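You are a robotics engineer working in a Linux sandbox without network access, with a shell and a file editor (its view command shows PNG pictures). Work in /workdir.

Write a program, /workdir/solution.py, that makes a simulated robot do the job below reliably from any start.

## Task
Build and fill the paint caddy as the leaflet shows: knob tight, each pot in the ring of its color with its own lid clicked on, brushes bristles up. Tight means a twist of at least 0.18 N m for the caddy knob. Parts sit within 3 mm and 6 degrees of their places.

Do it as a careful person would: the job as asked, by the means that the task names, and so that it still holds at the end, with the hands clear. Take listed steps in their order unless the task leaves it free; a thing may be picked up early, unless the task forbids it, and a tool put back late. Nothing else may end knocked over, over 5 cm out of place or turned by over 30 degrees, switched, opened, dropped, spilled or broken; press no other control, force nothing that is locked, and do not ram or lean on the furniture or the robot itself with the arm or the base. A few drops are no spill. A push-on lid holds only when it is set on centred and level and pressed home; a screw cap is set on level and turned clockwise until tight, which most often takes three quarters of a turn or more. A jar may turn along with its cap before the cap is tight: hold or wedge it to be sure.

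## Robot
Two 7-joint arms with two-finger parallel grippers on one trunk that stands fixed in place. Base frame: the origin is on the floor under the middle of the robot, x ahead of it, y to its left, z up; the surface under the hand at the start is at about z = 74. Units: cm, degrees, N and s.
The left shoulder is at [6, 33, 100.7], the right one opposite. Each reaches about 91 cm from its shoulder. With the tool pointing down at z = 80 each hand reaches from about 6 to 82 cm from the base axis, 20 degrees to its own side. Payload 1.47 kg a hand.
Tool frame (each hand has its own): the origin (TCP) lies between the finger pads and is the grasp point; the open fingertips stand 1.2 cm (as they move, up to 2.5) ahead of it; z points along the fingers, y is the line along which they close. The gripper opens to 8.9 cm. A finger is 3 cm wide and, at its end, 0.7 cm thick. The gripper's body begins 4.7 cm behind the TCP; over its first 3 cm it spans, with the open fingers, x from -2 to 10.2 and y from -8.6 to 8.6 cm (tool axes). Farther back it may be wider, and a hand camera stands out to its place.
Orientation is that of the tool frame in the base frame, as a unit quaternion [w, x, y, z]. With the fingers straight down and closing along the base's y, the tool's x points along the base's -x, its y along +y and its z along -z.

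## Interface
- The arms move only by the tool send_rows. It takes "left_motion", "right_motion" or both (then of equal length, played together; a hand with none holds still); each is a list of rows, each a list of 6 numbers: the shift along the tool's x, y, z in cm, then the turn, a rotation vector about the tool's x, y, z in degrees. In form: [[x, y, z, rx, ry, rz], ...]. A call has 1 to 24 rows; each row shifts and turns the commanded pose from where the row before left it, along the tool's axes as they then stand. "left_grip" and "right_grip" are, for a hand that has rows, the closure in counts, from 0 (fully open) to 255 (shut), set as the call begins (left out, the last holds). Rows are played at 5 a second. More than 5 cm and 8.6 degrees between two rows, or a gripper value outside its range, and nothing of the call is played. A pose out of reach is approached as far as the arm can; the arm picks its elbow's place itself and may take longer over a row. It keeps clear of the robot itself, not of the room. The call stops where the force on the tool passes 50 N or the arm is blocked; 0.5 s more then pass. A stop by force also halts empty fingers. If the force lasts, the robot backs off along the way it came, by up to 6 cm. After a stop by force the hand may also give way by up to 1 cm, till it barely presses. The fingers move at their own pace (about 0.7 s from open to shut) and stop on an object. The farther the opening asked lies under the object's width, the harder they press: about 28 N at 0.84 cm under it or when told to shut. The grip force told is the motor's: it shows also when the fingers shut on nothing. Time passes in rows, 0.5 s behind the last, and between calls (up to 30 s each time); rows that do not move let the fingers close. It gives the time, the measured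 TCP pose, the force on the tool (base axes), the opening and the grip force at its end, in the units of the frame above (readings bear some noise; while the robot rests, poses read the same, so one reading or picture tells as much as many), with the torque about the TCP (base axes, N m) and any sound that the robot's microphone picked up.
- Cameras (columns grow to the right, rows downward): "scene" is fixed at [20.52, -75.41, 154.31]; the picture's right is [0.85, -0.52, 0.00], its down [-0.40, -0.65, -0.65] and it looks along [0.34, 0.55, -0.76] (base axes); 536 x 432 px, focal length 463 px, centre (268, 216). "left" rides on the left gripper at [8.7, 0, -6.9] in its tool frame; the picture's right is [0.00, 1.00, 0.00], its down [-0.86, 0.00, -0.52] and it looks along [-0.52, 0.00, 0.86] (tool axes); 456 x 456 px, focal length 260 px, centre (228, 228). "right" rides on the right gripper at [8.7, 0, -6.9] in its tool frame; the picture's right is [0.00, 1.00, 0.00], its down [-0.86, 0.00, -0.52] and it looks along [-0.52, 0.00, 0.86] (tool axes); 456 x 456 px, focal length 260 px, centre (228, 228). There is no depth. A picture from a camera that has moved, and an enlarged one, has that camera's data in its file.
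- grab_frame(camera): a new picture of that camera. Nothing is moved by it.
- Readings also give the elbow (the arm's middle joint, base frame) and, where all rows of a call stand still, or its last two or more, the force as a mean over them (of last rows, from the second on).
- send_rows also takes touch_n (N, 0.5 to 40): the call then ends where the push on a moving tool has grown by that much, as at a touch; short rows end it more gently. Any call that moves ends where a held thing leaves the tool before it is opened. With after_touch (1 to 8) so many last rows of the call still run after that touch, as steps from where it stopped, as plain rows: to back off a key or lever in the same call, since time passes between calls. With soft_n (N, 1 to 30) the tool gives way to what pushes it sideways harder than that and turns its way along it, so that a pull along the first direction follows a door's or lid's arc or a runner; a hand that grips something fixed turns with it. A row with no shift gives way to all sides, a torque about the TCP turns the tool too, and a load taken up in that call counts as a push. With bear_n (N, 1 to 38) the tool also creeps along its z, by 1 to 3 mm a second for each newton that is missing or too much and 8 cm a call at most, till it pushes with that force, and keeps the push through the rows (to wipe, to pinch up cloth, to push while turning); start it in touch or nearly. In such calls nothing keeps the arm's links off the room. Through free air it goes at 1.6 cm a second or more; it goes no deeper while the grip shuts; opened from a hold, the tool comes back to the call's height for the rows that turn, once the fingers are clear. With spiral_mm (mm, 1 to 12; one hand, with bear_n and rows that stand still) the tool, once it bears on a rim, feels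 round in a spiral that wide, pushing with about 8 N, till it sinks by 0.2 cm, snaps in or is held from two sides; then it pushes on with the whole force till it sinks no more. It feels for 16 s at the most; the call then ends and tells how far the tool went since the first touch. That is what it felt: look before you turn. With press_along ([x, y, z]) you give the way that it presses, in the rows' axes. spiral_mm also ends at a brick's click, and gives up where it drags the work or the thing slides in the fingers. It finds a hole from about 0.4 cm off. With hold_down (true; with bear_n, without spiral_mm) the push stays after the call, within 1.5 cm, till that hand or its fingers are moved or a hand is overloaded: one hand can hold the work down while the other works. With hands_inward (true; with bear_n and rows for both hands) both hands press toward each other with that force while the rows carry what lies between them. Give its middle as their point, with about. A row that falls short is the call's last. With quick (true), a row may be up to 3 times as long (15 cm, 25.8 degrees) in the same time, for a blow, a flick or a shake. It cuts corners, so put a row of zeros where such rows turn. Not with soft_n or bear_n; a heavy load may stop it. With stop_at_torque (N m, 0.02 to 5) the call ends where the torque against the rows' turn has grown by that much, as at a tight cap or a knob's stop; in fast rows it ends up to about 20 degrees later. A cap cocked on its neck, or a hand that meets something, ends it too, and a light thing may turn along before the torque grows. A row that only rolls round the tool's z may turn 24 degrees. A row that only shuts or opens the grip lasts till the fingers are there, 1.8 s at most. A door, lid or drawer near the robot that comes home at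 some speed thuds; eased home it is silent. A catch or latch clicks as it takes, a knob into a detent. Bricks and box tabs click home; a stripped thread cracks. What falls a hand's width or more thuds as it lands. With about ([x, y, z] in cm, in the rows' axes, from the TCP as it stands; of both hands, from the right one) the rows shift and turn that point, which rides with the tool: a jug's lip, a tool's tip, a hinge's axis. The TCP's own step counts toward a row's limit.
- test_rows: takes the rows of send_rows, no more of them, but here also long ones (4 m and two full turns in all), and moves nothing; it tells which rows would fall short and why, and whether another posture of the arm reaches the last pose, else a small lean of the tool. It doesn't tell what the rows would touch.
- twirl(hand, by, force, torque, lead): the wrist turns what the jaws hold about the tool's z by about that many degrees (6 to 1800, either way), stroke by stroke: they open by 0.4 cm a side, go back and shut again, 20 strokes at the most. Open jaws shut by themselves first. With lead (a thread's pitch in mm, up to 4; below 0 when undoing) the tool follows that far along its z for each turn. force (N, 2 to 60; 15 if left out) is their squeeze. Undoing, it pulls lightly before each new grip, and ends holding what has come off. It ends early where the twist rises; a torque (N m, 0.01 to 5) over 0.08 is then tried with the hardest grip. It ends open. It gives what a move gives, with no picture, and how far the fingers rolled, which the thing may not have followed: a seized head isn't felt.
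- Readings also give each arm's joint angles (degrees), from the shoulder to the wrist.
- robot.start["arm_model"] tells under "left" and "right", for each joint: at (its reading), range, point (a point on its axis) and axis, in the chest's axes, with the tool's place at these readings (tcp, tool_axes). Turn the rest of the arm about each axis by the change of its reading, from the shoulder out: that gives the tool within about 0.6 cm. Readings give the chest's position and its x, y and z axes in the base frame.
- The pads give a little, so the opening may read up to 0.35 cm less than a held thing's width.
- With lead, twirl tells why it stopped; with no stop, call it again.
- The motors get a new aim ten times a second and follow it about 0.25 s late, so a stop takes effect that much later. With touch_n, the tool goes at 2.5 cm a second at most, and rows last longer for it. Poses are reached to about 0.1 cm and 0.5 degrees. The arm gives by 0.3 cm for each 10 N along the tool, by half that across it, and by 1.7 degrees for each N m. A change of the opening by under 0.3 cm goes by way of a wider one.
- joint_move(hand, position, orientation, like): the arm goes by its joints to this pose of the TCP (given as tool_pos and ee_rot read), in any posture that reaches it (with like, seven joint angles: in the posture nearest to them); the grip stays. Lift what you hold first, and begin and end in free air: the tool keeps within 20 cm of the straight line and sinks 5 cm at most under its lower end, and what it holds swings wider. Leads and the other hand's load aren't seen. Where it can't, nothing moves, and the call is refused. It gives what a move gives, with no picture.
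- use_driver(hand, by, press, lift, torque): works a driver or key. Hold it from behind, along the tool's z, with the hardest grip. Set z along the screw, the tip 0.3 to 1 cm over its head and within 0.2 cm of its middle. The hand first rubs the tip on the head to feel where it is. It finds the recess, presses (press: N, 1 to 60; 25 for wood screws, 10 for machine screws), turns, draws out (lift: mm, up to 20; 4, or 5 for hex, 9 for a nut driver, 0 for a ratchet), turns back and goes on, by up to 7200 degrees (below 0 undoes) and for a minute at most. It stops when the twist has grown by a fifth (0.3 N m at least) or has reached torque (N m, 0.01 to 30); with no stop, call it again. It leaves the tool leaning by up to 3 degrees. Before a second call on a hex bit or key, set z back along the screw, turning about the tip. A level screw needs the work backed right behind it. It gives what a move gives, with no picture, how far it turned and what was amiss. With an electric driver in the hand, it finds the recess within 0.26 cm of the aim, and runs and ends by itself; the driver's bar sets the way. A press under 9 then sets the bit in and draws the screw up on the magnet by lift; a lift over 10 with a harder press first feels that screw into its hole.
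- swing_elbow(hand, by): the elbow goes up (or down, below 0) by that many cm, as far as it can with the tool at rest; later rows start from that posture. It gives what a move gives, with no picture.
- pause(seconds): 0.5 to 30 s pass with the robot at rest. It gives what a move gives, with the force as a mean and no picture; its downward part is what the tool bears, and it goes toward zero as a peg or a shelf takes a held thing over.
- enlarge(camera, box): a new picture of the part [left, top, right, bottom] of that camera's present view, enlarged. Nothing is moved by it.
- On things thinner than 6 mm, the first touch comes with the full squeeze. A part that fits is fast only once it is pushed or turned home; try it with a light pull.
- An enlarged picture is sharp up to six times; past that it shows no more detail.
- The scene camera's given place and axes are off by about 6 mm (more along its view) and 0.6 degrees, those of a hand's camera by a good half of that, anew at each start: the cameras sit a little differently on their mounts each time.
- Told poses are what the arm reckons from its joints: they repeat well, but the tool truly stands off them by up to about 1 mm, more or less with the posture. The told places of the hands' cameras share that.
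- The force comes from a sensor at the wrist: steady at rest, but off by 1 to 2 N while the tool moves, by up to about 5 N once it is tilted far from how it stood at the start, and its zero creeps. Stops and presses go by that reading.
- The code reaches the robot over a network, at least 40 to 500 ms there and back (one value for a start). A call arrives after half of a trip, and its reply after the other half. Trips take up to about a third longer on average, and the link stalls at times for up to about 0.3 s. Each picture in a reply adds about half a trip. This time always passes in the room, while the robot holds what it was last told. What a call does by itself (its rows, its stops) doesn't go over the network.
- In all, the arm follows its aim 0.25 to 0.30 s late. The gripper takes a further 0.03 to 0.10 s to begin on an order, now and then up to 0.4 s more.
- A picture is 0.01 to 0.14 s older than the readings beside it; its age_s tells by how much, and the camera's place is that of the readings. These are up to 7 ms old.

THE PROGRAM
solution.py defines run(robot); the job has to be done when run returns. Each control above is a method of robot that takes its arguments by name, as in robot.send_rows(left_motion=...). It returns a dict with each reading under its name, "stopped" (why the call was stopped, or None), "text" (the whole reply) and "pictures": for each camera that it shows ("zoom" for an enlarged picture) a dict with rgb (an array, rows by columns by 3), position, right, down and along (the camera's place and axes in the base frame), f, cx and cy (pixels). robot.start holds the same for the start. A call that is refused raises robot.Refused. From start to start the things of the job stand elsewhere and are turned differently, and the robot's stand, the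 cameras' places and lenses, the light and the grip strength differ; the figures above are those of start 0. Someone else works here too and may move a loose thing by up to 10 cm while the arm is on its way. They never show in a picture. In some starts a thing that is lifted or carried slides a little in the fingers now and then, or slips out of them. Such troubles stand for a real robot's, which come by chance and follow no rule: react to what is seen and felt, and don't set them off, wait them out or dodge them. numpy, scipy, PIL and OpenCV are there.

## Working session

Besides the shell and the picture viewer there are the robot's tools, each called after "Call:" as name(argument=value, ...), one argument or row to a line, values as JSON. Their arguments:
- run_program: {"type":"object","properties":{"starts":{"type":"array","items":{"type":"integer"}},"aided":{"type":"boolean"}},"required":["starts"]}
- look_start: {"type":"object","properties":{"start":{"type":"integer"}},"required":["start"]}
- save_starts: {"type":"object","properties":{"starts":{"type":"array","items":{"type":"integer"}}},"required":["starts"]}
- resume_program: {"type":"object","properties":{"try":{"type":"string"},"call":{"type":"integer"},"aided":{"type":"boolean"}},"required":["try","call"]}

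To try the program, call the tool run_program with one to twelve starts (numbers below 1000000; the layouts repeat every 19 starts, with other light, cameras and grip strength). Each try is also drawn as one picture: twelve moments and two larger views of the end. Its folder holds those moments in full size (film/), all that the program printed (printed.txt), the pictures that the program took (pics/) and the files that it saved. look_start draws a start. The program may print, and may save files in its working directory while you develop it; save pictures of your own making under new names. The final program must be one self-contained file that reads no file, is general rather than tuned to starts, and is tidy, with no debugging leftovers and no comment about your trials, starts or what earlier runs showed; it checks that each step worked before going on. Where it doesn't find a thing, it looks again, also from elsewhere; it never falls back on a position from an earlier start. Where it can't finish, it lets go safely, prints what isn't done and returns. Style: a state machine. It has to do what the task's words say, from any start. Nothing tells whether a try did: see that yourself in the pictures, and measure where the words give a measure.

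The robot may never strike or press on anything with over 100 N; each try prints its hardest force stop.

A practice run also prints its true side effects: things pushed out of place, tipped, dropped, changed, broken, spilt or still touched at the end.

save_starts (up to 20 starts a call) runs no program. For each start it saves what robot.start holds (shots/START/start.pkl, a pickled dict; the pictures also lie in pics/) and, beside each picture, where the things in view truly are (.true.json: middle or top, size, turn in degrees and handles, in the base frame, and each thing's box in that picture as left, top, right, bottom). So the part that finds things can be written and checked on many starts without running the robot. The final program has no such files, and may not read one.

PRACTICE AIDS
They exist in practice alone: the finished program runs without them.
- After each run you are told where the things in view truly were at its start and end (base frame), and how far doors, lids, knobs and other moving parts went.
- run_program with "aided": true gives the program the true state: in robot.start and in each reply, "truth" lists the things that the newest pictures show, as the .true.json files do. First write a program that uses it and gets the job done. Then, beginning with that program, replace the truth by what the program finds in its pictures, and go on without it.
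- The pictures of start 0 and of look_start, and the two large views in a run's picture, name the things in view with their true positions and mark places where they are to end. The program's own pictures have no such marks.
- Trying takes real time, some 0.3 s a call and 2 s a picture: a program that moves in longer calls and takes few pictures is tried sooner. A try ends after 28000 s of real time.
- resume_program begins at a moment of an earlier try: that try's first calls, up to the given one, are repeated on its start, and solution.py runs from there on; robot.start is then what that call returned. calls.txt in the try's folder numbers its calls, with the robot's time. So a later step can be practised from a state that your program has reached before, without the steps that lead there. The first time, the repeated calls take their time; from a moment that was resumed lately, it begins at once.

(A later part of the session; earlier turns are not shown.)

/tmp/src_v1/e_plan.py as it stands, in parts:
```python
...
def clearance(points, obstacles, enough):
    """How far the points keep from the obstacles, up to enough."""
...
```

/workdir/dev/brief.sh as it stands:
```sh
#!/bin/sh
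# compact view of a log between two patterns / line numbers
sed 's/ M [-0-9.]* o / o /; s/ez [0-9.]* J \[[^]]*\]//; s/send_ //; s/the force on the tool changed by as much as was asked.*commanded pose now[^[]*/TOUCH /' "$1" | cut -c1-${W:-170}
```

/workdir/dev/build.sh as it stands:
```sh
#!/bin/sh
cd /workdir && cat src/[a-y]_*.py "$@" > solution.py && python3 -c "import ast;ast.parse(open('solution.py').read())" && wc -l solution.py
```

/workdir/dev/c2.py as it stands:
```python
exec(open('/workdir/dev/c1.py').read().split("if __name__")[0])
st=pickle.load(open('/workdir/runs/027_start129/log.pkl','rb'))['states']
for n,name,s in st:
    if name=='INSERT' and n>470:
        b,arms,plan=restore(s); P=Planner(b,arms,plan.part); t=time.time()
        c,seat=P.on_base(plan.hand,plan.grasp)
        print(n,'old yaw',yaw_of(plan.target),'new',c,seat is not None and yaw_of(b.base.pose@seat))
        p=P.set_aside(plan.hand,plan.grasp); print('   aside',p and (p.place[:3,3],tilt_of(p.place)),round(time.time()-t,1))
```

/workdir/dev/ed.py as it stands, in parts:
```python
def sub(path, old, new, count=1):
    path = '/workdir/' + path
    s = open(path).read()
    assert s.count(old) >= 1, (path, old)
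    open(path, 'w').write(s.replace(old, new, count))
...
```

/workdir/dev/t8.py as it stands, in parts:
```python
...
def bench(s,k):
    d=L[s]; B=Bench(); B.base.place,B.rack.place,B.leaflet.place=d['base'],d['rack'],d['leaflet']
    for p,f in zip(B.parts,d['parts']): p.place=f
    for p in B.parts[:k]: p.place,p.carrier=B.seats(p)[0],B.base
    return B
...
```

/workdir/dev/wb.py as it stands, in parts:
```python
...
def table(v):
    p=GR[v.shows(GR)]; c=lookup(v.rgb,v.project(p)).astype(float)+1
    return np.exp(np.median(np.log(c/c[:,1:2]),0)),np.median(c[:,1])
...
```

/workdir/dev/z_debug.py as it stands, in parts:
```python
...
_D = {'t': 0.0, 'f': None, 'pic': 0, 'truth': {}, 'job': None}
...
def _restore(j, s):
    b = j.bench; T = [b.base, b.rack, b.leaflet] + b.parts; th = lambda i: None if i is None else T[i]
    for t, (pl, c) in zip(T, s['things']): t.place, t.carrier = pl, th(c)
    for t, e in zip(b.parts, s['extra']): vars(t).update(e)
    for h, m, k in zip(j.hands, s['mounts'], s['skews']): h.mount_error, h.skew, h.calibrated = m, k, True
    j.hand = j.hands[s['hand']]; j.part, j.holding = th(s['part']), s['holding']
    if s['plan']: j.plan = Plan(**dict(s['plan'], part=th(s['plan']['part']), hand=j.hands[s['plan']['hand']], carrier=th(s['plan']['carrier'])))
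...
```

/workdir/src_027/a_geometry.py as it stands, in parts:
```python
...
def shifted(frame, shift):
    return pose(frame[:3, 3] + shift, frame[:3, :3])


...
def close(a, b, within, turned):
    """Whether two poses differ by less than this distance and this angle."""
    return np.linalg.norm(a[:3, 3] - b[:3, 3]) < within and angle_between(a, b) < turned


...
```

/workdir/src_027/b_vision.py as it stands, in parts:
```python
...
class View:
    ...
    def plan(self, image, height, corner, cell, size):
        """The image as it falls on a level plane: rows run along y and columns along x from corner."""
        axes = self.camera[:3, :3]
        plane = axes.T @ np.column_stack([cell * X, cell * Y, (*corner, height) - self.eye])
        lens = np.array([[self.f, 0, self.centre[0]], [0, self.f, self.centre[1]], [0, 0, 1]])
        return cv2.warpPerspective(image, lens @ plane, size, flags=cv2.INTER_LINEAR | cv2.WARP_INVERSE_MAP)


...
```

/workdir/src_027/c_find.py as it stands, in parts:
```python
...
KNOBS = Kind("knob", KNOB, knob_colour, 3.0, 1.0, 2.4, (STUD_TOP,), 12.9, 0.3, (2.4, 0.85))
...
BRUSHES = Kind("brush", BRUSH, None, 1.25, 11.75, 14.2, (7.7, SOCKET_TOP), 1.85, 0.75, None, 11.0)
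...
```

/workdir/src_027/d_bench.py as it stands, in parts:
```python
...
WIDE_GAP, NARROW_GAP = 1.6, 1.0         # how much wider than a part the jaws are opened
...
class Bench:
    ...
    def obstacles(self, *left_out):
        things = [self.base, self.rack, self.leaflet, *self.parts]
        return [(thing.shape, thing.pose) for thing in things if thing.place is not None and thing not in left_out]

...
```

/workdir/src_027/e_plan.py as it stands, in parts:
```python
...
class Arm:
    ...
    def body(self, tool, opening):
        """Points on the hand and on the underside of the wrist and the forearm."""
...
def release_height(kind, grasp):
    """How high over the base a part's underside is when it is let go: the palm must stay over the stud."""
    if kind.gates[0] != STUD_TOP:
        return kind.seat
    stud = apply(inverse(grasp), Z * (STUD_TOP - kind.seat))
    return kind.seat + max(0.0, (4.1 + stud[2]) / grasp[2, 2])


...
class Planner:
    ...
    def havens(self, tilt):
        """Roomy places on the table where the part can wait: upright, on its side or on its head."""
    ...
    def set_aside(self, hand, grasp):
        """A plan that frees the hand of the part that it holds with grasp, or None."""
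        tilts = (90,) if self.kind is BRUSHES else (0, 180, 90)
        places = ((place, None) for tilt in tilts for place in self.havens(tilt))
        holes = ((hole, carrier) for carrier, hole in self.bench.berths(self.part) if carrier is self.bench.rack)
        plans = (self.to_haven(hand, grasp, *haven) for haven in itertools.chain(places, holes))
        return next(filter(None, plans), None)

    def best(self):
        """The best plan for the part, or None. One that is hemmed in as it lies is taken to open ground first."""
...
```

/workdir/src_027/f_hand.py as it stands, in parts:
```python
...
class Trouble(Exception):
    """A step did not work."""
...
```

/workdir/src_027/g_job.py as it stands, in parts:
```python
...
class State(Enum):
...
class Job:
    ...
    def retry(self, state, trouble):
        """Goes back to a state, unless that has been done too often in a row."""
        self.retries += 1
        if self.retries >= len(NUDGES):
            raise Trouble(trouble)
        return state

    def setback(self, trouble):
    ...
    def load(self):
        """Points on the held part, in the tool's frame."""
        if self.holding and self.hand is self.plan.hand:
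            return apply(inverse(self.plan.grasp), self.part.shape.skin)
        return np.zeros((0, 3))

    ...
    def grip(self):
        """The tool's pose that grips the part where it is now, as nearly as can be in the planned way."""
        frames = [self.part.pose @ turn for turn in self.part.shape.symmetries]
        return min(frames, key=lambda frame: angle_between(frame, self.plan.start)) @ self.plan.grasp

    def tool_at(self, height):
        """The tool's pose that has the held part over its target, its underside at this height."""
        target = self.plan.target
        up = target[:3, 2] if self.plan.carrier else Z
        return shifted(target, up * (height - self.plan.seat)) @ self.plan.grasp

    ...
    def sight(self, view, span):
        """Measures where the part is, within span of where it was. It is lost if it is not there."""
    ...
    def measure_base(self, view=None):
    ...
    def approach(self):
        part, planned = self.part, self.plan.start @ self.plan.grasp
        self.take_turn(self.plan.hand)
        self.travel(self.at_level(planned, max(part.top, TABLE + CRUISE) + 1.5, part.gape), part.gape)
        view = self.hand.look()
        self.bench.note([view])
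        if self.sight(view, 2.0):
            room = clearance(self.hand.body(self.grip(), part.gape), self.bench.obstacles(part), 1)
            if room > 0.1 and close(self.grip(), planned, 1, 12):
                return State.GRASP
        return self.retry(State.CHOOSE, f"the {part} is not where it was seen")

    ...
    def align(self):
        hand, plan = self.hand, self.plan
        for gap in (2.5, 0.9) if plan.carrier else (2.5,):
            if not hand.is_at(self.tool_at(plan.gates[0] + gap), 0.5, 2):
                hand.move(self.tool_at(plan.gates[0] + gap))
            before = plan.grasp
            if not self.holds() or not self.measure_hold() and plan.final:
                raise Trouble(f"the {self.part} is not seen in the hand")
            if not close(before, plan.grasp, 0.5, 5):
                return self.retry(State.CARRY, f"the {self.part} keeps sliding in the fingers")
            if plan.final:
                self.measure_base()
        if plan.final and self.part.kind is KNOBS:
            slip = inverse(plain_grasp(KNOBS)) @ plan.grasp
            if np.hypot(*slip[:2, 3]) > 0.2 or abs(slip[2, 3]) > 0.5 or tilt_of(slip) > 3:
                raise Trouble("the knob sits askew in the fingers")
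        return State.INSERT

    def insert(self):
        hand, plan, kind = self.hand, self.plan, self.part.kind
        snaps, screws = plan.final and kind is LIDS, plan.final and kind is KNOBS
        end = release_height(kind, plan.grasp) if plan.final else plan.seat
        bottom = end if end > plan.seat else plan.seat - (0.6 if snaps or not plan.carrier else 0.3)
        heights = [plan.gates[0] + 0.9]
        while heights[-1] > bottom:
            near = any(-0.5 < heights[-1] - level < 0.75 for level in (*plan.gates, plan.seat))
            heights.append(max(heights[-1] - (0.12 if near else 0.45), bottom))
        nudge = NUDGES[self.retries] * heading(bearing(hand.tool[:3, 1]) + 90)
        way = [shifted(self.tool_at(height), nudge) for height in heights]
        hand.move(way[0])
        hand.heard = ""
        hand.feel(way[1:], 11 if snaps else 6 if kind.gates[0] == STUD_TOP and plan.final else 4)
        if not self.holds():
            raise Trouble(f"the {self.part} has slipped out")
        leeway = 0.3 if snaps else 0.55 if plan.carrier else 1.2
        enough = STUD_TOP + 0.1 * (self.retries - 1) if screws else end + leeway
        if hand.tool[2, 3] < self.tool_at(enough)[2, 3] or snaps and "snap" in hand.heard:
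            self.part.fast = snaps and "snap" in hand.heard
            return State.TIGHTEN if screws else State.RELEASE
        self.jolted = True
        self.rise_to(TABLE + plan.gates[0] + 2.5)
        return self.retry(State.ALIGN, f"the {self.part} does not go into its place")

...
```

```bash
cd /workdir && python3 - <<'EOF'
exec(open('/workdir/dev/ed.py').read())
G,E='src/g_job.py','src/e_plan.py'
sub(G, '''    def tool_at(self, height):''', '''    def has_room(self, tool, opening):
        return clearance(self.hand.body(tool, opening), self.bench.obstacles(self.part), 1) > 0.1

    def tool_at(self, height):''')
sub(G, '''        if self.sight(view, 2.0):
            room = clearance(self.hand.body(self.grip(), part.gape), self.bench.obstacles(part), 1)
            if room > 0.1 and close(self.grip(), planned, 1, 12):
                return State.GRASP
''', '''        if self.sight(view, 2.0) and self.has_room(self.grip(), part.gape) and close(self.grip(), planned, 1, 12):
            return State.GRASP
''')
sub(G, '''        hand, plan = self.hand, self.plan
        for gap in (2.5, 0.9) if plan.carrier else (2.5,):''', '''        hand, plan, kind = self.hand, self.plan, self.part.kind
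        for gap in (2.5, 0.9) if plan.carrier else (2.5,):''')
sub(G, '''            if plan.final:
                self.measure_base()
        if plan.final and self.part.kind is KNOBS:''', '''            if plan.final:
                self.measure_base()
                if not self.has_room(self.tool_at(release_height(kind, plan.grasp)), kind.width + NARROW_GAP):
                    return self.retry(State.CARRY, f"the hand has no room to put the {self.part} in")
        if plan.final and kind is KNOBS:''')
sub(E, '''        """A plan that frees the hand of the part that it holds with grasp, or None."""
        tilts = (90,) if self.kind is BRUSHES else (0, 180, 90)
        places = ((place, None) for tilt in tilts for place in self.havens(tilt))
''', '''        """A plan that frees the hand of the part that it holds with grasp, or None.

        Where the fingers stand out under the part, it is let go just over the table.
        """
        tilts = (90,) if self.kind is BRUSHES else (0, 180, 90)
        places = ((shifted(place, Z * gap), None)
                  for tilt in tilts for gap in (0.0, 0.5, 1.0) for place in self.havens(tilt))
''')
EOF
OMP_NUM_THREADS=1 python3 dev/c2.py; cat src/f_hand.py
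```

```text
476 old yaw 23.31182188949354 new 2.4217590831568403 158.31182196864057
   aside (array([46. ,  0. , 74.5]), 8.537736462515939e-07) 0.3
484 old yaw 23.364202397538985 new 2.4225874258247853 158.3642025516752
   aside (array([46. ,  0. , 74.5]), 8.537736462515939e-07) 0.3
492 old yaw 23.352620378437585 new 2.4222898778898587 158.35262080188318
   aside (array([46. ,  0. , 74.5]), 8.537736462515939e-07) 0.3
501 old yaw 23.35412714049725 new 2.5711160138705105 158.35412693992785
   aside (array([46. ,  0. , 74.5]), 8.537736462515939e-07) 0.3


# ------------------------------------------------------------------------------ moving a hand

class Trouble(Exception):
    """A step did not work."""


class BaseMoved(Trouble):
    """The base is not where it was last seen."""


class NoWay(Trouble):
    """There is no clear way to goal."""

    def __init__(self, hand, goal):
        super().__init__(f"the {hand.name} hand has no clear way")
        self.goal = goal


class Hand(Arm):
    """One arm of the robot with its gripper and camera."""
    STILL = [0.0] * 6

    def __init__(self, robot, name):
        super().__init__(1 if name == "left" else -1)
        self.robot, self.name, self.reply = robot, name, robot.start
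        self.lens = robot.start["pictures"][name]
        self.mount_error, self.gains, self.calibrated, self.heard = np.zeros(6), np.ones(3), False, ""
        self.skew = np.eye(4)           # from the told poses of the tool to those that go with the pictures
        self.home = pose((44, 46 * self.side, 108), attitude(18 * self.side))

    def reading(self, name):
        return self.reply[f"{self.name}_{name}"]

    @property
    def told(self):
        w, x, y, z = self.reading("ee_rot")
        return pose(self.reading("tool_pos"), Rotation.from_quat((x, y, z, w)).as_matrix())

    @property
    def tool(self):
        return self.skew @ self.told

    @property
    def opening(self):
        return self.reading("opening")

    @property
    def elbow_swing(self):
        """How far the elbow has wandered from the top of its arc."""
        return abs(self.reading("joint angles")[2])

    @property
    def wrist_flipped(self):
        return abs(self.reading("joint angles")[4]) > 115 or self.reading("joint angles")[5] < 0

    def is_at(self, goal, within, turned):
        return close(self.tool, goal, within, turned)

    def send(self, rows, opening=None, **options):
        """Plays the rows and returns why they were stopped, if they were."""
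        if opening is not None:
            options[f"{self.name}_grip"] = int(np.clip(round(255 * (1 - opening / FULL_OPENING)), 0, 255))
        for first in range(0, len(rows), 24):
            self.reply = self.robot.send_rows(**{f"{self.name}_motion": rows[first:first + 24]}, **options)
            self.heard += "".join(line for line in self.reply["text"].splitlines() if line.startswith("heard"))
            if self.reply["stopped"]:
                return self.reply["stopped"]
        return None

    def rows_through(self, poses, step=3.0):
        rows, last = [], self.tool
        for goal in poses:
            shift, turn = goal[:3, 3] - last[:3, 3], turn_of(inverse(last) @ goal)
            count = int(max(np.linalg.norm(shift) / step, np.linalg.norm(turn) / 8)) + 1
            rows += [[*(shift @ last[:3, :3] @ rot(turn * k / count) / count).tolist(), *(turn / count).tolist()]
                     for k in range(count)]
            last = goal
        return rows

    def move(self, *poses, opening=None, step=3.0):
        """Goes through the poses in free air and comes to rest at the last."""
        stopped = self.send(self.rows_through(poses, step) + [self.STILL] * 2, opening)
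        if not stopped and not self.is_at(poses[-1], 0.3, 1.0):
            stopped = self.send(self.rows_through(poses[-1:], step) + [self.STILL] * 2)
        if stopped or not self.is_at(poses[-1], 0.6, 2.0):
            raise Trouble(f"the {self.name} hand did not get where it was sent ({stopped or 'it fell short'})")

    def feel(self, poses, force):
        """Goes through the poses, one to a row, and tells whether a touch ended that."""
        return bool(self.send(self.rows_through(poses) + [self.STILL], touch_n=force))

    def reach(self, *poses):
        """Goes warily through the poses, and tells whether it got to the last."""
        return not self.feel(poses, 5) or self.is_at(poses[-1], 0.3, 2)

    def rise(self, by):
        if by > 0:
            self.move(self.drawn_in(shifted(self.tool, Z * by)))

    def swing_in(self, goal):
        """Swings from hanging beside a level pose to a little short of it."""
        self.move(goal @ pose(-Z * 7))

    def swing_out(self):
        """Draws back from a level pose, if it is in one, and lets the fingers point down."""
        if self.tool[2, 2] > -0.3:
            back = self.tool @ pose(-Z * 7)
            self.move(back, back, hanging(self.tool))

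    def set_jaws(self, opening):
        self.send([self.STILL], opening)

    def twirl(self, by, **options):
        """Turns the held thing on a fine thread and returns why that was stopped, if it was."""
        self.reply = self.robot.twirl(hand=self.name, by=by, lead=float(np.sign(by)), **options)
        return self.reply["stopped"]

    def untwist(self):
        """Rolls the hand back from the end of the wrist's range."""
        twist = self.reading("joint angles")[6]
        if abs(twist) > 120:
            self.move(self.tool @ pose(axes=rot(Z * self.side * twist / 2)))

    def raise_elbow(self):
        if self.elbow_swing > 22:
            self.reply = self.robot.swing_elbow(hand=self.name, by=25)

    def unwind(self, goal):
        """Goes to a pose high over the table by the joints, into the posture with the elbow up."""
        x, y, z, w = Rotation.from_matrix(goal[:3, :3]).as_quat().tolist()
        self.reply = self.robot.joint_move(hand=self.name, position=goal[:3, 3].tolist(), orientation=[w, x, y, z],
                                           like=[22.0 * self.side, 0, 0, 110, 0, 70, 0])
        if not self.is_at(goal, 1.0, 3.0):
            self.move(goal)

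    def look(self, points=None, box=None):
        """A new picture: the whole view, a box of it, or the part of it round some points."""
        if points is not None:
            local = apply(inverse(self.tool @ CAMERA), points)
            size, centre = self.lens["rgb"].shape[0], (self.lens["cx"], self.lens["cy"])
            pixels = np.clip(self.lens["f"] * local[:, :2] / np.maximum(local[:, 2:], 1) + centre, 0, size)
            side = int(np.clip(np.ptp(pixels, axis=0).max() + 24, size / 5, size))
            corner = np.clip((pixels.min(0) + pixels.max(0) - side) / 2, 0, size - side).astype(int).tolist()
            box = [*corner, corner[0] + side, corner[1] + side]
        if box is None:
            picture = self.robot.grab_frame(camera=self.name)["pictures"][self.name]
        else:
            picture = self.robot.enlarge(camera=self.name, box=box)["pictures"]["zoom"]
        view = View(picture, self.opening, self.mount_error, self.gains)
        self.skew = view.tool @ inverse(self.told)
        return view

    def scan(self):
        """The whole view, and its far corners enlarged."""
        size = self.lens["rgb"].shape[0]
        side = int(0.61 * size)
        return [self.look(), self.look(box=[0, 0, side, side]), self.look(box=[size - side, 0, size, side])]
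```

```bash
cd /workdir && ls dev; cat dev/z_press.py | head -40; grep -n "_restore" dev/*.py | head; sed -n '468,476p' runs/027_start129/calls.txt | cut -c1-140
```

```text
b2.py
base.py
brief.sh
build.sh
c1.py
c2.py
drops.py
e1.py
e2.py
e3.py
e4.py
e5.py
ed.py
ev.sh
f1.py
f2.py
f3.py
f4.py
f5.py
f6.py
f8.py
f9.py
h1.py
h10.py
h9.py
k1.py
layouts.pkl
lib.py
m1.py
m2.py
m3.py
meas.py
mont.py
p0.py
p1.py
s1.py
s9.py
stat.py
sv.py
t4.py
t7.py
t8.py
t9.py
unused.py
v.py
wb.py
wb2.py
wb3.py
z_debug.py
z_inject.py
z_menu.py
z_press.py
z_test.py

# ---- development tail: one lid is left unclicked
_feel = Hand.feel
def _feel2(self, poses, force):
    j = _D['job']
    if force == 11 and j.part.colour == 'green' and not _D.get('weak') and int(abs(j.robot.start['right_tool_pos'][0]) * 100) % 2:
        _D['weak'] = True; _log('  INJECT short insert'); z = j.tool_at(LIDS.seat + 0.22)
        return _feel(self, [p for p in poses if p[2, 3] > z[2, 3]] + [z], force)
    return _feel(self, poses, force)
Hand.feel = _feel2
dev/z_debug.py:59:def _restore(j, s):
468 963.6 s send_rows
469 964.9 s send_rows
470 964.9 s enlarge
471 969.8 s send_rows
472 969.8 s enlarge
473 970.1 s enlarge
474 971.5 s send_rows
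475 971.6 s enlarge
476 971.9 s enlarge
```

```bash
cd /workdir && python3 - <<'EOF'
import pickle,base64,zlib
d=pickle.load(open('runs/027_start129/log.pkl','rb'))
st={n:(name,s) for n,name,s in d['states']}
print([(n,name) for n,name,s in d['states'] if n>465])
gains={m['hand']:m['gains'] for n,m in sorted(d['views'].items())}
blob=base64.b64encode(zlib.compress(pickle.dumps((st[471],st[501],gains)))).decode()
open('dev/z_resume.py','w').write(f'''
import base64 as _b64, zlib as _zl
_A, _B, _GAINS = _pk.loads(_zl.decompress(_b64.b64decode({blob!r})))
_run0 = run
class _Started:
    def __init__(s, r):
        s.r = r; s.Refused = r.Refused; s.start = dict(r.start); s.start['pictures'] = {{h: r.grab_frame(camera=h)['pictures'][h] for h in ('left', 'right')}}
    def __getattr__(s, n): return getattr(s.r, n)
def run(robot):
    _run0(_Started(robot))
def MAIN(j):
    first = j.robot.start['time_s'] < 975
    _restore(j, (_A if first else _B)[1])
    for h in j.hands: h.gains = _GAINS[h.name]
    if first: j.run(State.ALIGN)
    else: j.run(j.setback(Trouble('resumed')))
''')
EOF
sh dev/build.sh dev/z_debug.py dev/z_resume.py
```

```text
[(468, 'LIFT'), (470, 'CARRY'), (471, 'ALIGN'), (476, 'INSERT'), (479, 'ALIGN'), (484, 'INSERT'), (487, 'ALIGN'), (492, 'INSERT'), (496, 'ALIGN'), (501, 'INSERT')]
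2457 solution.py
```

Call:
resume_program(
  try="027_start129",
  call=471,
)

```text
start 129: the program ran to its end; ended at 1303 s after 207 calls; force stops 0; side effects: none; picture: runs/028_start129/film.png
truly, at the start (base frame, cm): caddy base middle [67.3, -6.7, 81.0], turned -89.0 degrees; red paint pot middle [60.4, 19.4, 75.9], turned -113.0 degrees; orange paint pot middle [51.5, 3.5, 75.9], turned 154.0 degrees; yellow paint pot middle [89.5, 18.2, 75.9], turned 24.0 degrees; green paint pot middle [48.4, 30.1, 75.9], turned 119.0 degrees; blue paint pot middle [75.3, 20.1, 75.9], turned 73.0 degrees; purple paint pot middle [45.3, 13.1, 75.9], turned -54.0 degrees; spacer tube middle [83.4, -10.7, 76.6], turned 41.0 degrees; brush holder middle [73.2, 37.8, 74.9], turned 71.0 degrees; carrying grip middle [68.6, 7.7, 76.0], turned 119.0 degrees; chubby brush middle [70.3, -24.4, 83.1], turned 106.0 degrees; chubby brush middle [71.8, -29.7, 83.1], turned 176.0 degrees; chubby brush middle [73.3, -35.0, 83.1], turned -114.0 degrees; chubby brush middle [74.8, -40.3, 83.1], turned -44.0 degrees; red pot lid middle [43.4, -31.4, 74.6], turned -1.0 degrees; orange pot lid middle [84.4, -37.0, 74.6], turned 103.0 degrees
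truly, at the end (base frame, cm): caddy base middle [67.3, -6.7, 81.0], turned -89.0 degrees; red paint pot middle [60.0, -6.8, 77.7], turned -128.0 degrees; orange paint pot middle [63.7, -13.1, 77.7], turned -145.0 degrees; green paint pot middle [74.6, -6.6, 77.7], turned 98.0 degrees; blue paint pot middle [70.9, -0.4, 77.7], turned 7.0 degrees; purple paint pot middle [63.6, -0.4, 77.7], turned -120.0 degrees; spacer tube middle [67.2, -6.8, 78.4], turned 98.0 degrees; brush holder middle [67.2, -6.7, 81.9], turned 91.0 degrees; carrying grip middle [67.3, -6.7, 84.8], turned 146.0 degrees; chubby brush middle [69.6, -4.4, 84.3], turned -164.0 degrees; chubby brush middle [69.6, -9.0, 84.3], turned 175.0 degrees; chubby brush middle [65.0, -4.5, 84.3], turned -129.0 degrees; chubby brush middle [65.1, -9.1, 84.3], turned 8.0 degrees; red pot lid middle [60.0, -6.8, 79.5], turned 155.0 degrees; orange pot lid middle [63.7, -13.1, 79.5], turned 134.0 degrees; yellow pot lid middle [71.0, -13.0, 79.5], turned 72.0 degrees
The caddy is built and filled.
```

```bash
cd /workdir; head -40 runs/028_start129/log.txt > /tmp/l.txt; W=190 sh dev/brief.sh /tmp/l.txt
```

```text
   0.0 ALIGN red lid
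   0.0       hold: pic#1 s 0.58/0.29/0.71/0.83/0.85 origin in tool [0.53 0.01 2.64] change [ 0.03  0.   -0.22] turn [ 0.09  2.96 -0.01] True
   0.0       fit BASE pic#2 s0.82 v0.31 at [67.34 -6.58 74.  ] shift [-0.02  0.03 -0.  ] turn [-0.   -0.    0.07] tilt 0.0
 971.8    #3 r 3  p [60.01, -6.64, 83.19] F [0.3, 0.3, 0.1] o 4.08   
 971.8       hold: pic#4 s 0.56/0.23/0.68/0.88 origin in tool [0.48 0.01 2.4 ] change [-0.05 -0.   -0.24] turn [ 0.09  3.34 -0.  ] True
 971.8       fit BASE pic#5 s0.82 v0.29 at [67.34 -6.58 74.01] shift [0.   0.   0.01] turn [-0.   -0.   -0.04] tilt 0.0
 971.8 CARRY red lid
 977.9    #6 r 24  p [59.89, -6.72, 89.17] F [0.7, 0.0, 0.1] o 4.08   
 980.1    #7 r 8  p [59.73, -6.68, 84.48] F [0.7, 0.3, 0.2] o 4.08   
 981.2    #8 swing r 0 {'by': 25} p [59.74, -6.68, 84.51] F [0.5, 0.4, 0.1] o 4.08   
 981.2 ALIGN red lid
 981.2       hold: pic#9 s 0.70/0.23/0.71/0.74/0.69 origin in tool [0.39 0.01 2.23] change [-0.09  0.01 -0.16] turn [-0.01  0.    0.  ] True
 981.2       fit BASE pic#10 s0.82 v0.45 at [67.35 -6.59 74.03] shift [ 0.01 -0.01  0.03] turn [ 0.01 -0.   -0.  ] tilt 0.0
 983.0    #11 r 3  p [59.78, -6.67, 82.8] F [0.4, 0.5, 0.2] o 4.08   
 983.0       hold: pic#12 s 0.72/0.69/0.72/0.77/0.77 origin in tool [0.39 0.01 2.23] change [ 0. -0.  0.] turn [ 0. -0.  0.] True
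 983.0       fit BASE pic#13 s0.84 v0.38 at [67.37 -6.58 74.02] shift [0.01 0.01 0.02] turn [ 0.   -0.01  0.01] tilt 0.0
 983.0 INSERT red lid
 984.8    #14 r 3  p [59.77, -6.65, 82.78] F [0.5, 0.3, 0.2] o 4.08   
 988.8    #15 r 17 {'touch_n': 11} p [59.79, -6.63, 81.16] F [0.3, 0.1, 0.9] o 4.08  stopped in row 17 (right hand): TOUCH ['heard: snap']
 988.8 RELEASE red lid
 989.8    #16 r 1 {'right_grip': 109} p [59.79, -6.63, 81.15] F [0.7, 0.3, 0.0] o 5.12   
 991.2    #17 r 4  p [59.83, -6.61, 84.55] F [0.4, 0.4, 0.1] o 5.12   
 991.2 CHECK red lid
 991.2       fit BASE pic#18 s0.79 v0.52 at [67.37 -6.59 74.01] shift [ 0.   -0.01  0.01] turn [ 0.   -0.01  0.  ] tilt 0.0
 991.2       fit LID pic#19 s0.85 v1.00 at [60.09 -6.65 78.94] shift [-0.01 -0.05  0.03] turn [-0.03  0.14 -0.  ] tilt 0.1
 991.2 CHOOSE red lid
 991.2   plan blue lid right cost 9.3 lean 45 at [ 86.16 -46.63  74.  ] tilt 0 yaw 15 -> (90, 0) table cpu 2.4
 991.2 APPROACH blue lid
1001.5    #20 r 24 {'right_grip': 92} p [75.2, -30.71, 96.58] F [0.2, 0.5, 0.1] o 5.64   
1005.3    #21 r 16 {'right_grip': 92} p [85.45, -46.86, 85.55] F [0.5, 0.2, 0.3] o 5.64   
1005.3       fit LID pic#22 s0.97 v1.00 at [ 86.08 -46.75  74.  ] shift [0. 0. 0.] turn [0. 0. 0.] tilt 0.0
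1005.3 GRASP blue lid
1007.2    #23 r 5  p [85.48, -46.91, 78.84] F [0.8, 0.3, 0.2] o 5.64   
1007.2       fit LID pic#24 s0.98 v1.00 at [ 86.07 -46.71  74.  ] shift [-0.01  0.04 -0.  ] turn [0. 0. 0.] tilt 0.0
1008.6    #25 r 3  p [85.36, -46.93, 78.86] F [0.6, 0.3, -0.1] o 5.64   
1010.3    #26 r 3 {'touch_n': 5} p [85.41, -46.93, 77.06] F [0.5, 0.2, 0.4] o 5.64   
1011.3    #27 r 1 {'right_grip': 255} p [85.4, -46.93, 77.08] F [0.5, 0.3, 0.4] o 4.05   
1011.3 LIFT blue lid
1012.7    #28 r 3  p [85.47, -46.91, 79.58] F [0.7, 0.5, 0.2] o 4.05   
1012.7       hold: pic#29 s 0.91 origin in tool [-1.72  0.02  2.61] change [-0.01  0.02  0.02] turn [-0. -0. -0.] True
```

```bash
cd /workdir && cat > dev/z_aside.py <<'EOF'

CAP = 1130
_ins = Job.insert
def _ins2(self):
    if not _D.get('once'):
        _D['once'] = True; raise Trouble('INJECTED refusal')
    return _ins(self)
Job.insert = _ins2
_chk = Job.check
def _chk2(self):
    out = _chk(self); return State.FINISH if out is State.CHOOSE else out
Job.check = _chk2
EOF
sh dev/build.sh dev/z_debug.py dev/z_resume.py dev/z_aside.py
```

```text
2469 solution.py
```

Call:
resume_program(
  try="027_start129",
  call=471,
)

```text
start 129: the program ran to its end; ended at 1085 s after 70 calls; force stops 0; side effects: none; picture: runs/029_start129/film.png
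truly, at the start (base frame, cm): caddy base middle [67.3, -6.7, 81.0], turned -89.0 degrees; red paint pot middle [60.4, 19.4, 75.9], turned -113.0 degrees; orange paint pot middle [51.5, 3.5, 75.9], turned 154.0 degrees; yellow paint pot middle [89.5, 18.2, 75.9], turned 24.0 degrees; green paint pot middle [48.4, 30.1, 75.9], turned 119.0 degrees; blue paint pot middle [75.3, 20.1, 75.9], turned 73.0 degrees; purple paint pot middle [45.3, 13.1, 75.9], turned -54.0 degrees; spacer tube middle [83.4, -10.7, 76.6], turned 41.0 degrees; brush holder middle [73.2, 37.8, 74.9], turned 71.0 degrees; carrying grip middle [68.6, 7.7, 76.0], turned 119.0 degrees; chubby brush middle [70.3, -24.4, 83.1], turned 106.0 degrees; chubby brush middle [71.8, -29.7, 83.1], turned 176.0 degrees; chubby brush middle [73.3, -35.0, 83.1], turned -114.0 degrees; chubby brush middle [74.8, -40.3, 83.1], turned -44.0 degrees; red pot lid middle [43.4, -31.4, 74.6], turned -1.0 degrees; orange pot lid middle [84.4, -37.0, 74.6], turned 103.0 degrees
truly, at the end (base frame, cm): caddy base middle [67.3, -6.7, 81.0], turned -89.0 degrees; red paint pot middle [60.0, -6.8, 77.7], turned -127.0 degrees; orange paint pot middle [63.7, -13.1, 77.7], turned -145.0 degrees; green paint pot middle [74.6, -6.6, 77.7], turned 98.0 degrees; blue paint pot middle [70.8, -0.4, 77.7], turned 6.0 degrees; purple paint pot middle [63.6, -0.4, 77.7], turned -120.0 degrees; spacer tube middle [67.2, -6.8, 78.4], turned 98.0 degrees; brush holder middle [67.2, -6.7, 81.9], turned 91.0 degrees; carrying grip middle [67.3, -6.7, 84.8], turned 146.0 degrees; chubby brush middle [70.3, -24.4, 83.1], turned 106.0 degrees; chubby brush middle [71.8, -29.7, 83.1], turned 176.0 degrees; chubby brush middle [73.3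, -35.0, 83.1], turned -114.0 degrees; chubby brush middle [74.8, -40.3, 83.1], turned -44.0 degrees; red pot lid middle [60.0, -6.8, 79.5], turned 6.0 degrees; orange pot lid middle [84.4, -37.0, 74.6], turned 103.0 degrees; yellow pot lid middle [71.0, -13.0, 79.5], turned 72.0 degrees
Trouble: INJECTED refusal
Not done: not in place: orange lid, blue lid, teal brush, teal brush, teal brush, teal brush
```

```bash
cd /workdir; sed -n '16,90p' runs/029_start129/log.txt > /tmp/l.txt; W=170 sh dev/brief.sh /tmp/l.txt | grep -v "fit BASE"
```

```text
 978.9    #10 r 3  p [45.99, 0.01, 77.74] F [0.5, 0.2, 0.1] o 4.08   
 981.2    #11 r 11 {'touch_n': 4} p [45.96, -0.04, 76.94] F [0.3, 0.1, 0.6] o 4.08  stopped in row 9 (right hand): TOUCH 
 981.2 RELEASE red lid
 982.2    #12 r 1 {'right_grip': 109} p [45.9, -0.05, 76.92] F [0.5, 0.1, 0.2] o 5.03   
 983.4    #13 r 3  p [45.87, -0.07, 79.59] F [0.5, 0.2, 0.0] o 5.03   
 983.4 CHOOSE red lid
 983.4 SEARCH red lid
 988.9    #14 r 24 {'right_grip': 0} p [45.94, 0.04, 97.26] F [0.4, 0.3, -0.2] o 8.84   
 989.7    #15 r 1 {'right_grip': 0} p [45.94, 0.04, 97.22] F [0.6, 0.3, -0.1] o 8.84   
 990.6    #16 swing r 0 {'by': 25} p [45.94, 0.03, 97.22] F [0.5, 0.3, -0.1] o 8.84   
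 991.7    #18 swing r 0 {'by': 25} p [45.94, 0.04, 97.23] F [0.5, 0.4, -0.1] o 8.84   
 997.1    #19 r 24 {'right_grip': 0} p [44.39, -1.34, 96.68] F [0.5, 0.5, 0.4] o 8.84   
 998.0    #20 r 1 {'right_grip': 0} p [44.39, -1.33, 96.68] F [0.5, 0.4, 0.3] o 8.84   
 998.9    #21 swing r 0 {'by': 25} p [44.39, -1.33, 96.68] F [0.7, 0.4, 0.3] o 8.84   
1000.0    #23 swing r 0 {'by': 25} p [44.4, -1.34, 96.68] F [0.6, 0.5, 0.3] o 8.84   
1005.4    #24 r 24 {'right_grip': 0} p [45.94, -0.01, 96.27] F [0.6, 0.2, 0.2] o 8.84   
1006.2    #25 r 1 {'right_grip': 0} p [45.94, -0.01, 96.27] F [0.7, 0.3, 0.2] o 8.84   
1007.2    #26 swing r 0 {'by': 25} p [45.94, -0.01, 96.27] F [0.7, 0.3, 0.2] o 8.84   
1007.2       fallen [17, 22, 27] (array([46.05,  0.02, 74.52]), 0, np.float64(0.68)) cpu 3.8
1012.4    #28 swing r 0 {'by': 25} p [45.94, -0.01, 96.27] F [0.5, 0.3, 0.1] o 8.84   
1017.8    #29 r 24 {'right_grip': 0} p [41.73, 2.44, 96.23] F [0.6, 0.7, 0.3] o 8.84   
1022.1    #30 r 18 {'right_grip': 0} p [39.02, 4.02, 96.15] F [0.5, 0.3, 0.2] o 8.84   
1023.3    #31 swing r 0 {'by': 25} p [39.03, 4.04, 96.25] F [0.7, 0.3, 0.0] o 8.84   
1024.4    #33 swing r 0 {'by': 25} p [39.04, 4.02, 96.22] F [0.5, 0.3, 0.0] o 8.84   
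1029.6    #34 r 23 {'right_grip': 0} p [50.12, 3.54, 96.73] F [0.5, 0.1, 0.3] o 8.84   
1030.5    #35 swing r 0 {'by': 25} p [50.11, 3.54, 96.71] F [0.4, 0.3, 0.3] o 8.84   
1031.6    #37 swing r 0 {'by': 25} p [50.11, 3.54, 96.72] F [0.5, 0.1, 0.2] o 8.84   
1036.8    #38 r 23 {'right_grip': 0} p [48.72, -7.51, 96.24] F [0.6, 0.3, 0.4] o 8.84   
1037.8    #39 swing r 0 {'by': 25} p [48.71, -7.51, 96.24] F [0.6, 0.3, 0.4] o 8.84   
1037.8       fallen [17, 22, 27, 32, 36, 40] (array([46.06,  0.03, 74.54]), 0, np.float64(0.68)) cpu 3.0
1037.8   found red lid ('middle', array([46.06,  0.03, 74.53]), 'axis', array([0., 0., 1.]), 'fallen', np.False_, 'carrier', False) cpu 8.1
1037.8 CHOOSE red lid
1037.8   plan red lid right cost 2.5 lean 0 at [46.06  0.03 74.  ] tilt 0 yaw 38 -> (-29, 0) base cpu 3.0
1037.8 APPROACH red lid
1045.3    #41 swing r 0 {'by': 25} p [48.72, -7.51, 96.24] F [0.4, 0.3, 0.5] o 8.84   
1050.7    #42 r 24 {'right_grip': 92} p [45.97, -0.03, 85.13] F [0.5, 0.2, 0.2] o 5.64   
1052.0    #43 r 3 {'right_grip': 92} p [45.98, -0.04, 85.14] F [0.3, 0.1, 0.3] o 5.64   
1053.1    #44 swing r 0 {'by': 25} p [46.0, -0.03, 85.12] F [0.5, 0.1, 0.1] o 5.64   
1053.1       fit LID pic#45 s0.98 v1.00 at [46.06  0.01 74.  ] shift [ 0.01  0.   -0.  ] turn [0. 0. 0.] tilt 0.0
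1053.1 GRASP red lid
1054.9    #46 r 5  p [45.89, -0.06, 78.46] F [0.3, 0.2, 0.2] o 5.64   
1054.9       fit LID pic#47 s0.96 v1.00 at [46.04 -0.04 73.99] shift [-0.02 -0.05 -0.01] turn [0. 0. 0.] tilt 0.0
1056.3    #48 r 3  p [46.0, -0.01, 78.39] F [0.5, 0.1, 0.2] o 5.64   
1058.0    #49 r 3 {'touch_n': 5} p [45.98, -0.08, 76.68] F [0.4, 0.1, 0.1] o 5.64   
1059.7    #50 r 1 {'right_grip': 255} p [45.98, -0.05, 76.69] F [0.3, 0.2, 0.2] o 4.05   
1059.7 LIFT red lid
1061.0    #51 r 3  p [46.0, -0.05, 79.2] F [0.4, 0.1, 0.1] o 4.05   
1061.0       hold: pic#52 s 0.86 origin in tool [0.02 0.01 2.68] change [0.02 0.01 0.01] turn [ 0.1  0.  -0. ] True
1061.0 CARRY red lid
1062.1    #53 swing r 0 {'by': 25} p [45.99, -0.06, 79.18] F [0.4, 0.0, 0.1] o 4.05   
1066.3    #54 r 18  p [60.0, -6.71, 84.79] F [0.6, 0.2, 0.2] o 4.05   
1066.3 ALIGN red lid
1066.3       hold: pic#55 s 0.85/0.85 origin in tool [0.02 0.01 2.68] change [-0. -0.  0.] turn [0. 0. 0.] True
1067.9    #57 r 3  p [60.04, -6.73, 83.23] F [0.4, 0.2, 0.2] o 4.05   
1067.9       hold: pic#58 s 0.87/0.87 origin in tool [0.02 0.01 2.68] change [-0. -0.  0.] turn [-0. -0. -0.] True
1067.9 INSERT red lid
1069.5    #60 r 3  p [60.03, -6.72, 83.24] F [0.2, 0.1, 0.2] o 4.05   
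1073.5    #61 r 17 {'touch_n': 11} p [60.05, -6.7, 81.57] F [-2.4, -1.4, 9.9] o 4.05   ['heard: snap']
1073.5 RELEASE red lid
1074.9    #62 r 1 {'right_grip': 109} p [60.03, -6.71, 81.56] F [0.5, 0.2, 0.4] o 5.08   
1076.1    #63 r 3  p [60.03, -6.73, 83.62] F [0.7, 0.4, 0.2] o 5.08   
1077.3    #64 r 3  p [59.95, -6.65, 84.23] F [0.2, 0.4, 0.3] o 5.08   
1077.3 CHECK red lid
1077.3       fit LID pic#66 s0.88 v1.00 at [60.07 -6.69 78.89] shift [ 0.03  0.01 -0.01] turn [ 0.09 -0.12  0.  ] tilt 0.1
1083.2    #67 r 24  p [44.06, -46.1, 93.55] F [0.3, 0.5, 0.1] o 5.08   
1085.4    #68 r 8  p [44.04, -46.19, 107.96] F [0.4, 0.1, 0.2] o 5.08   
```

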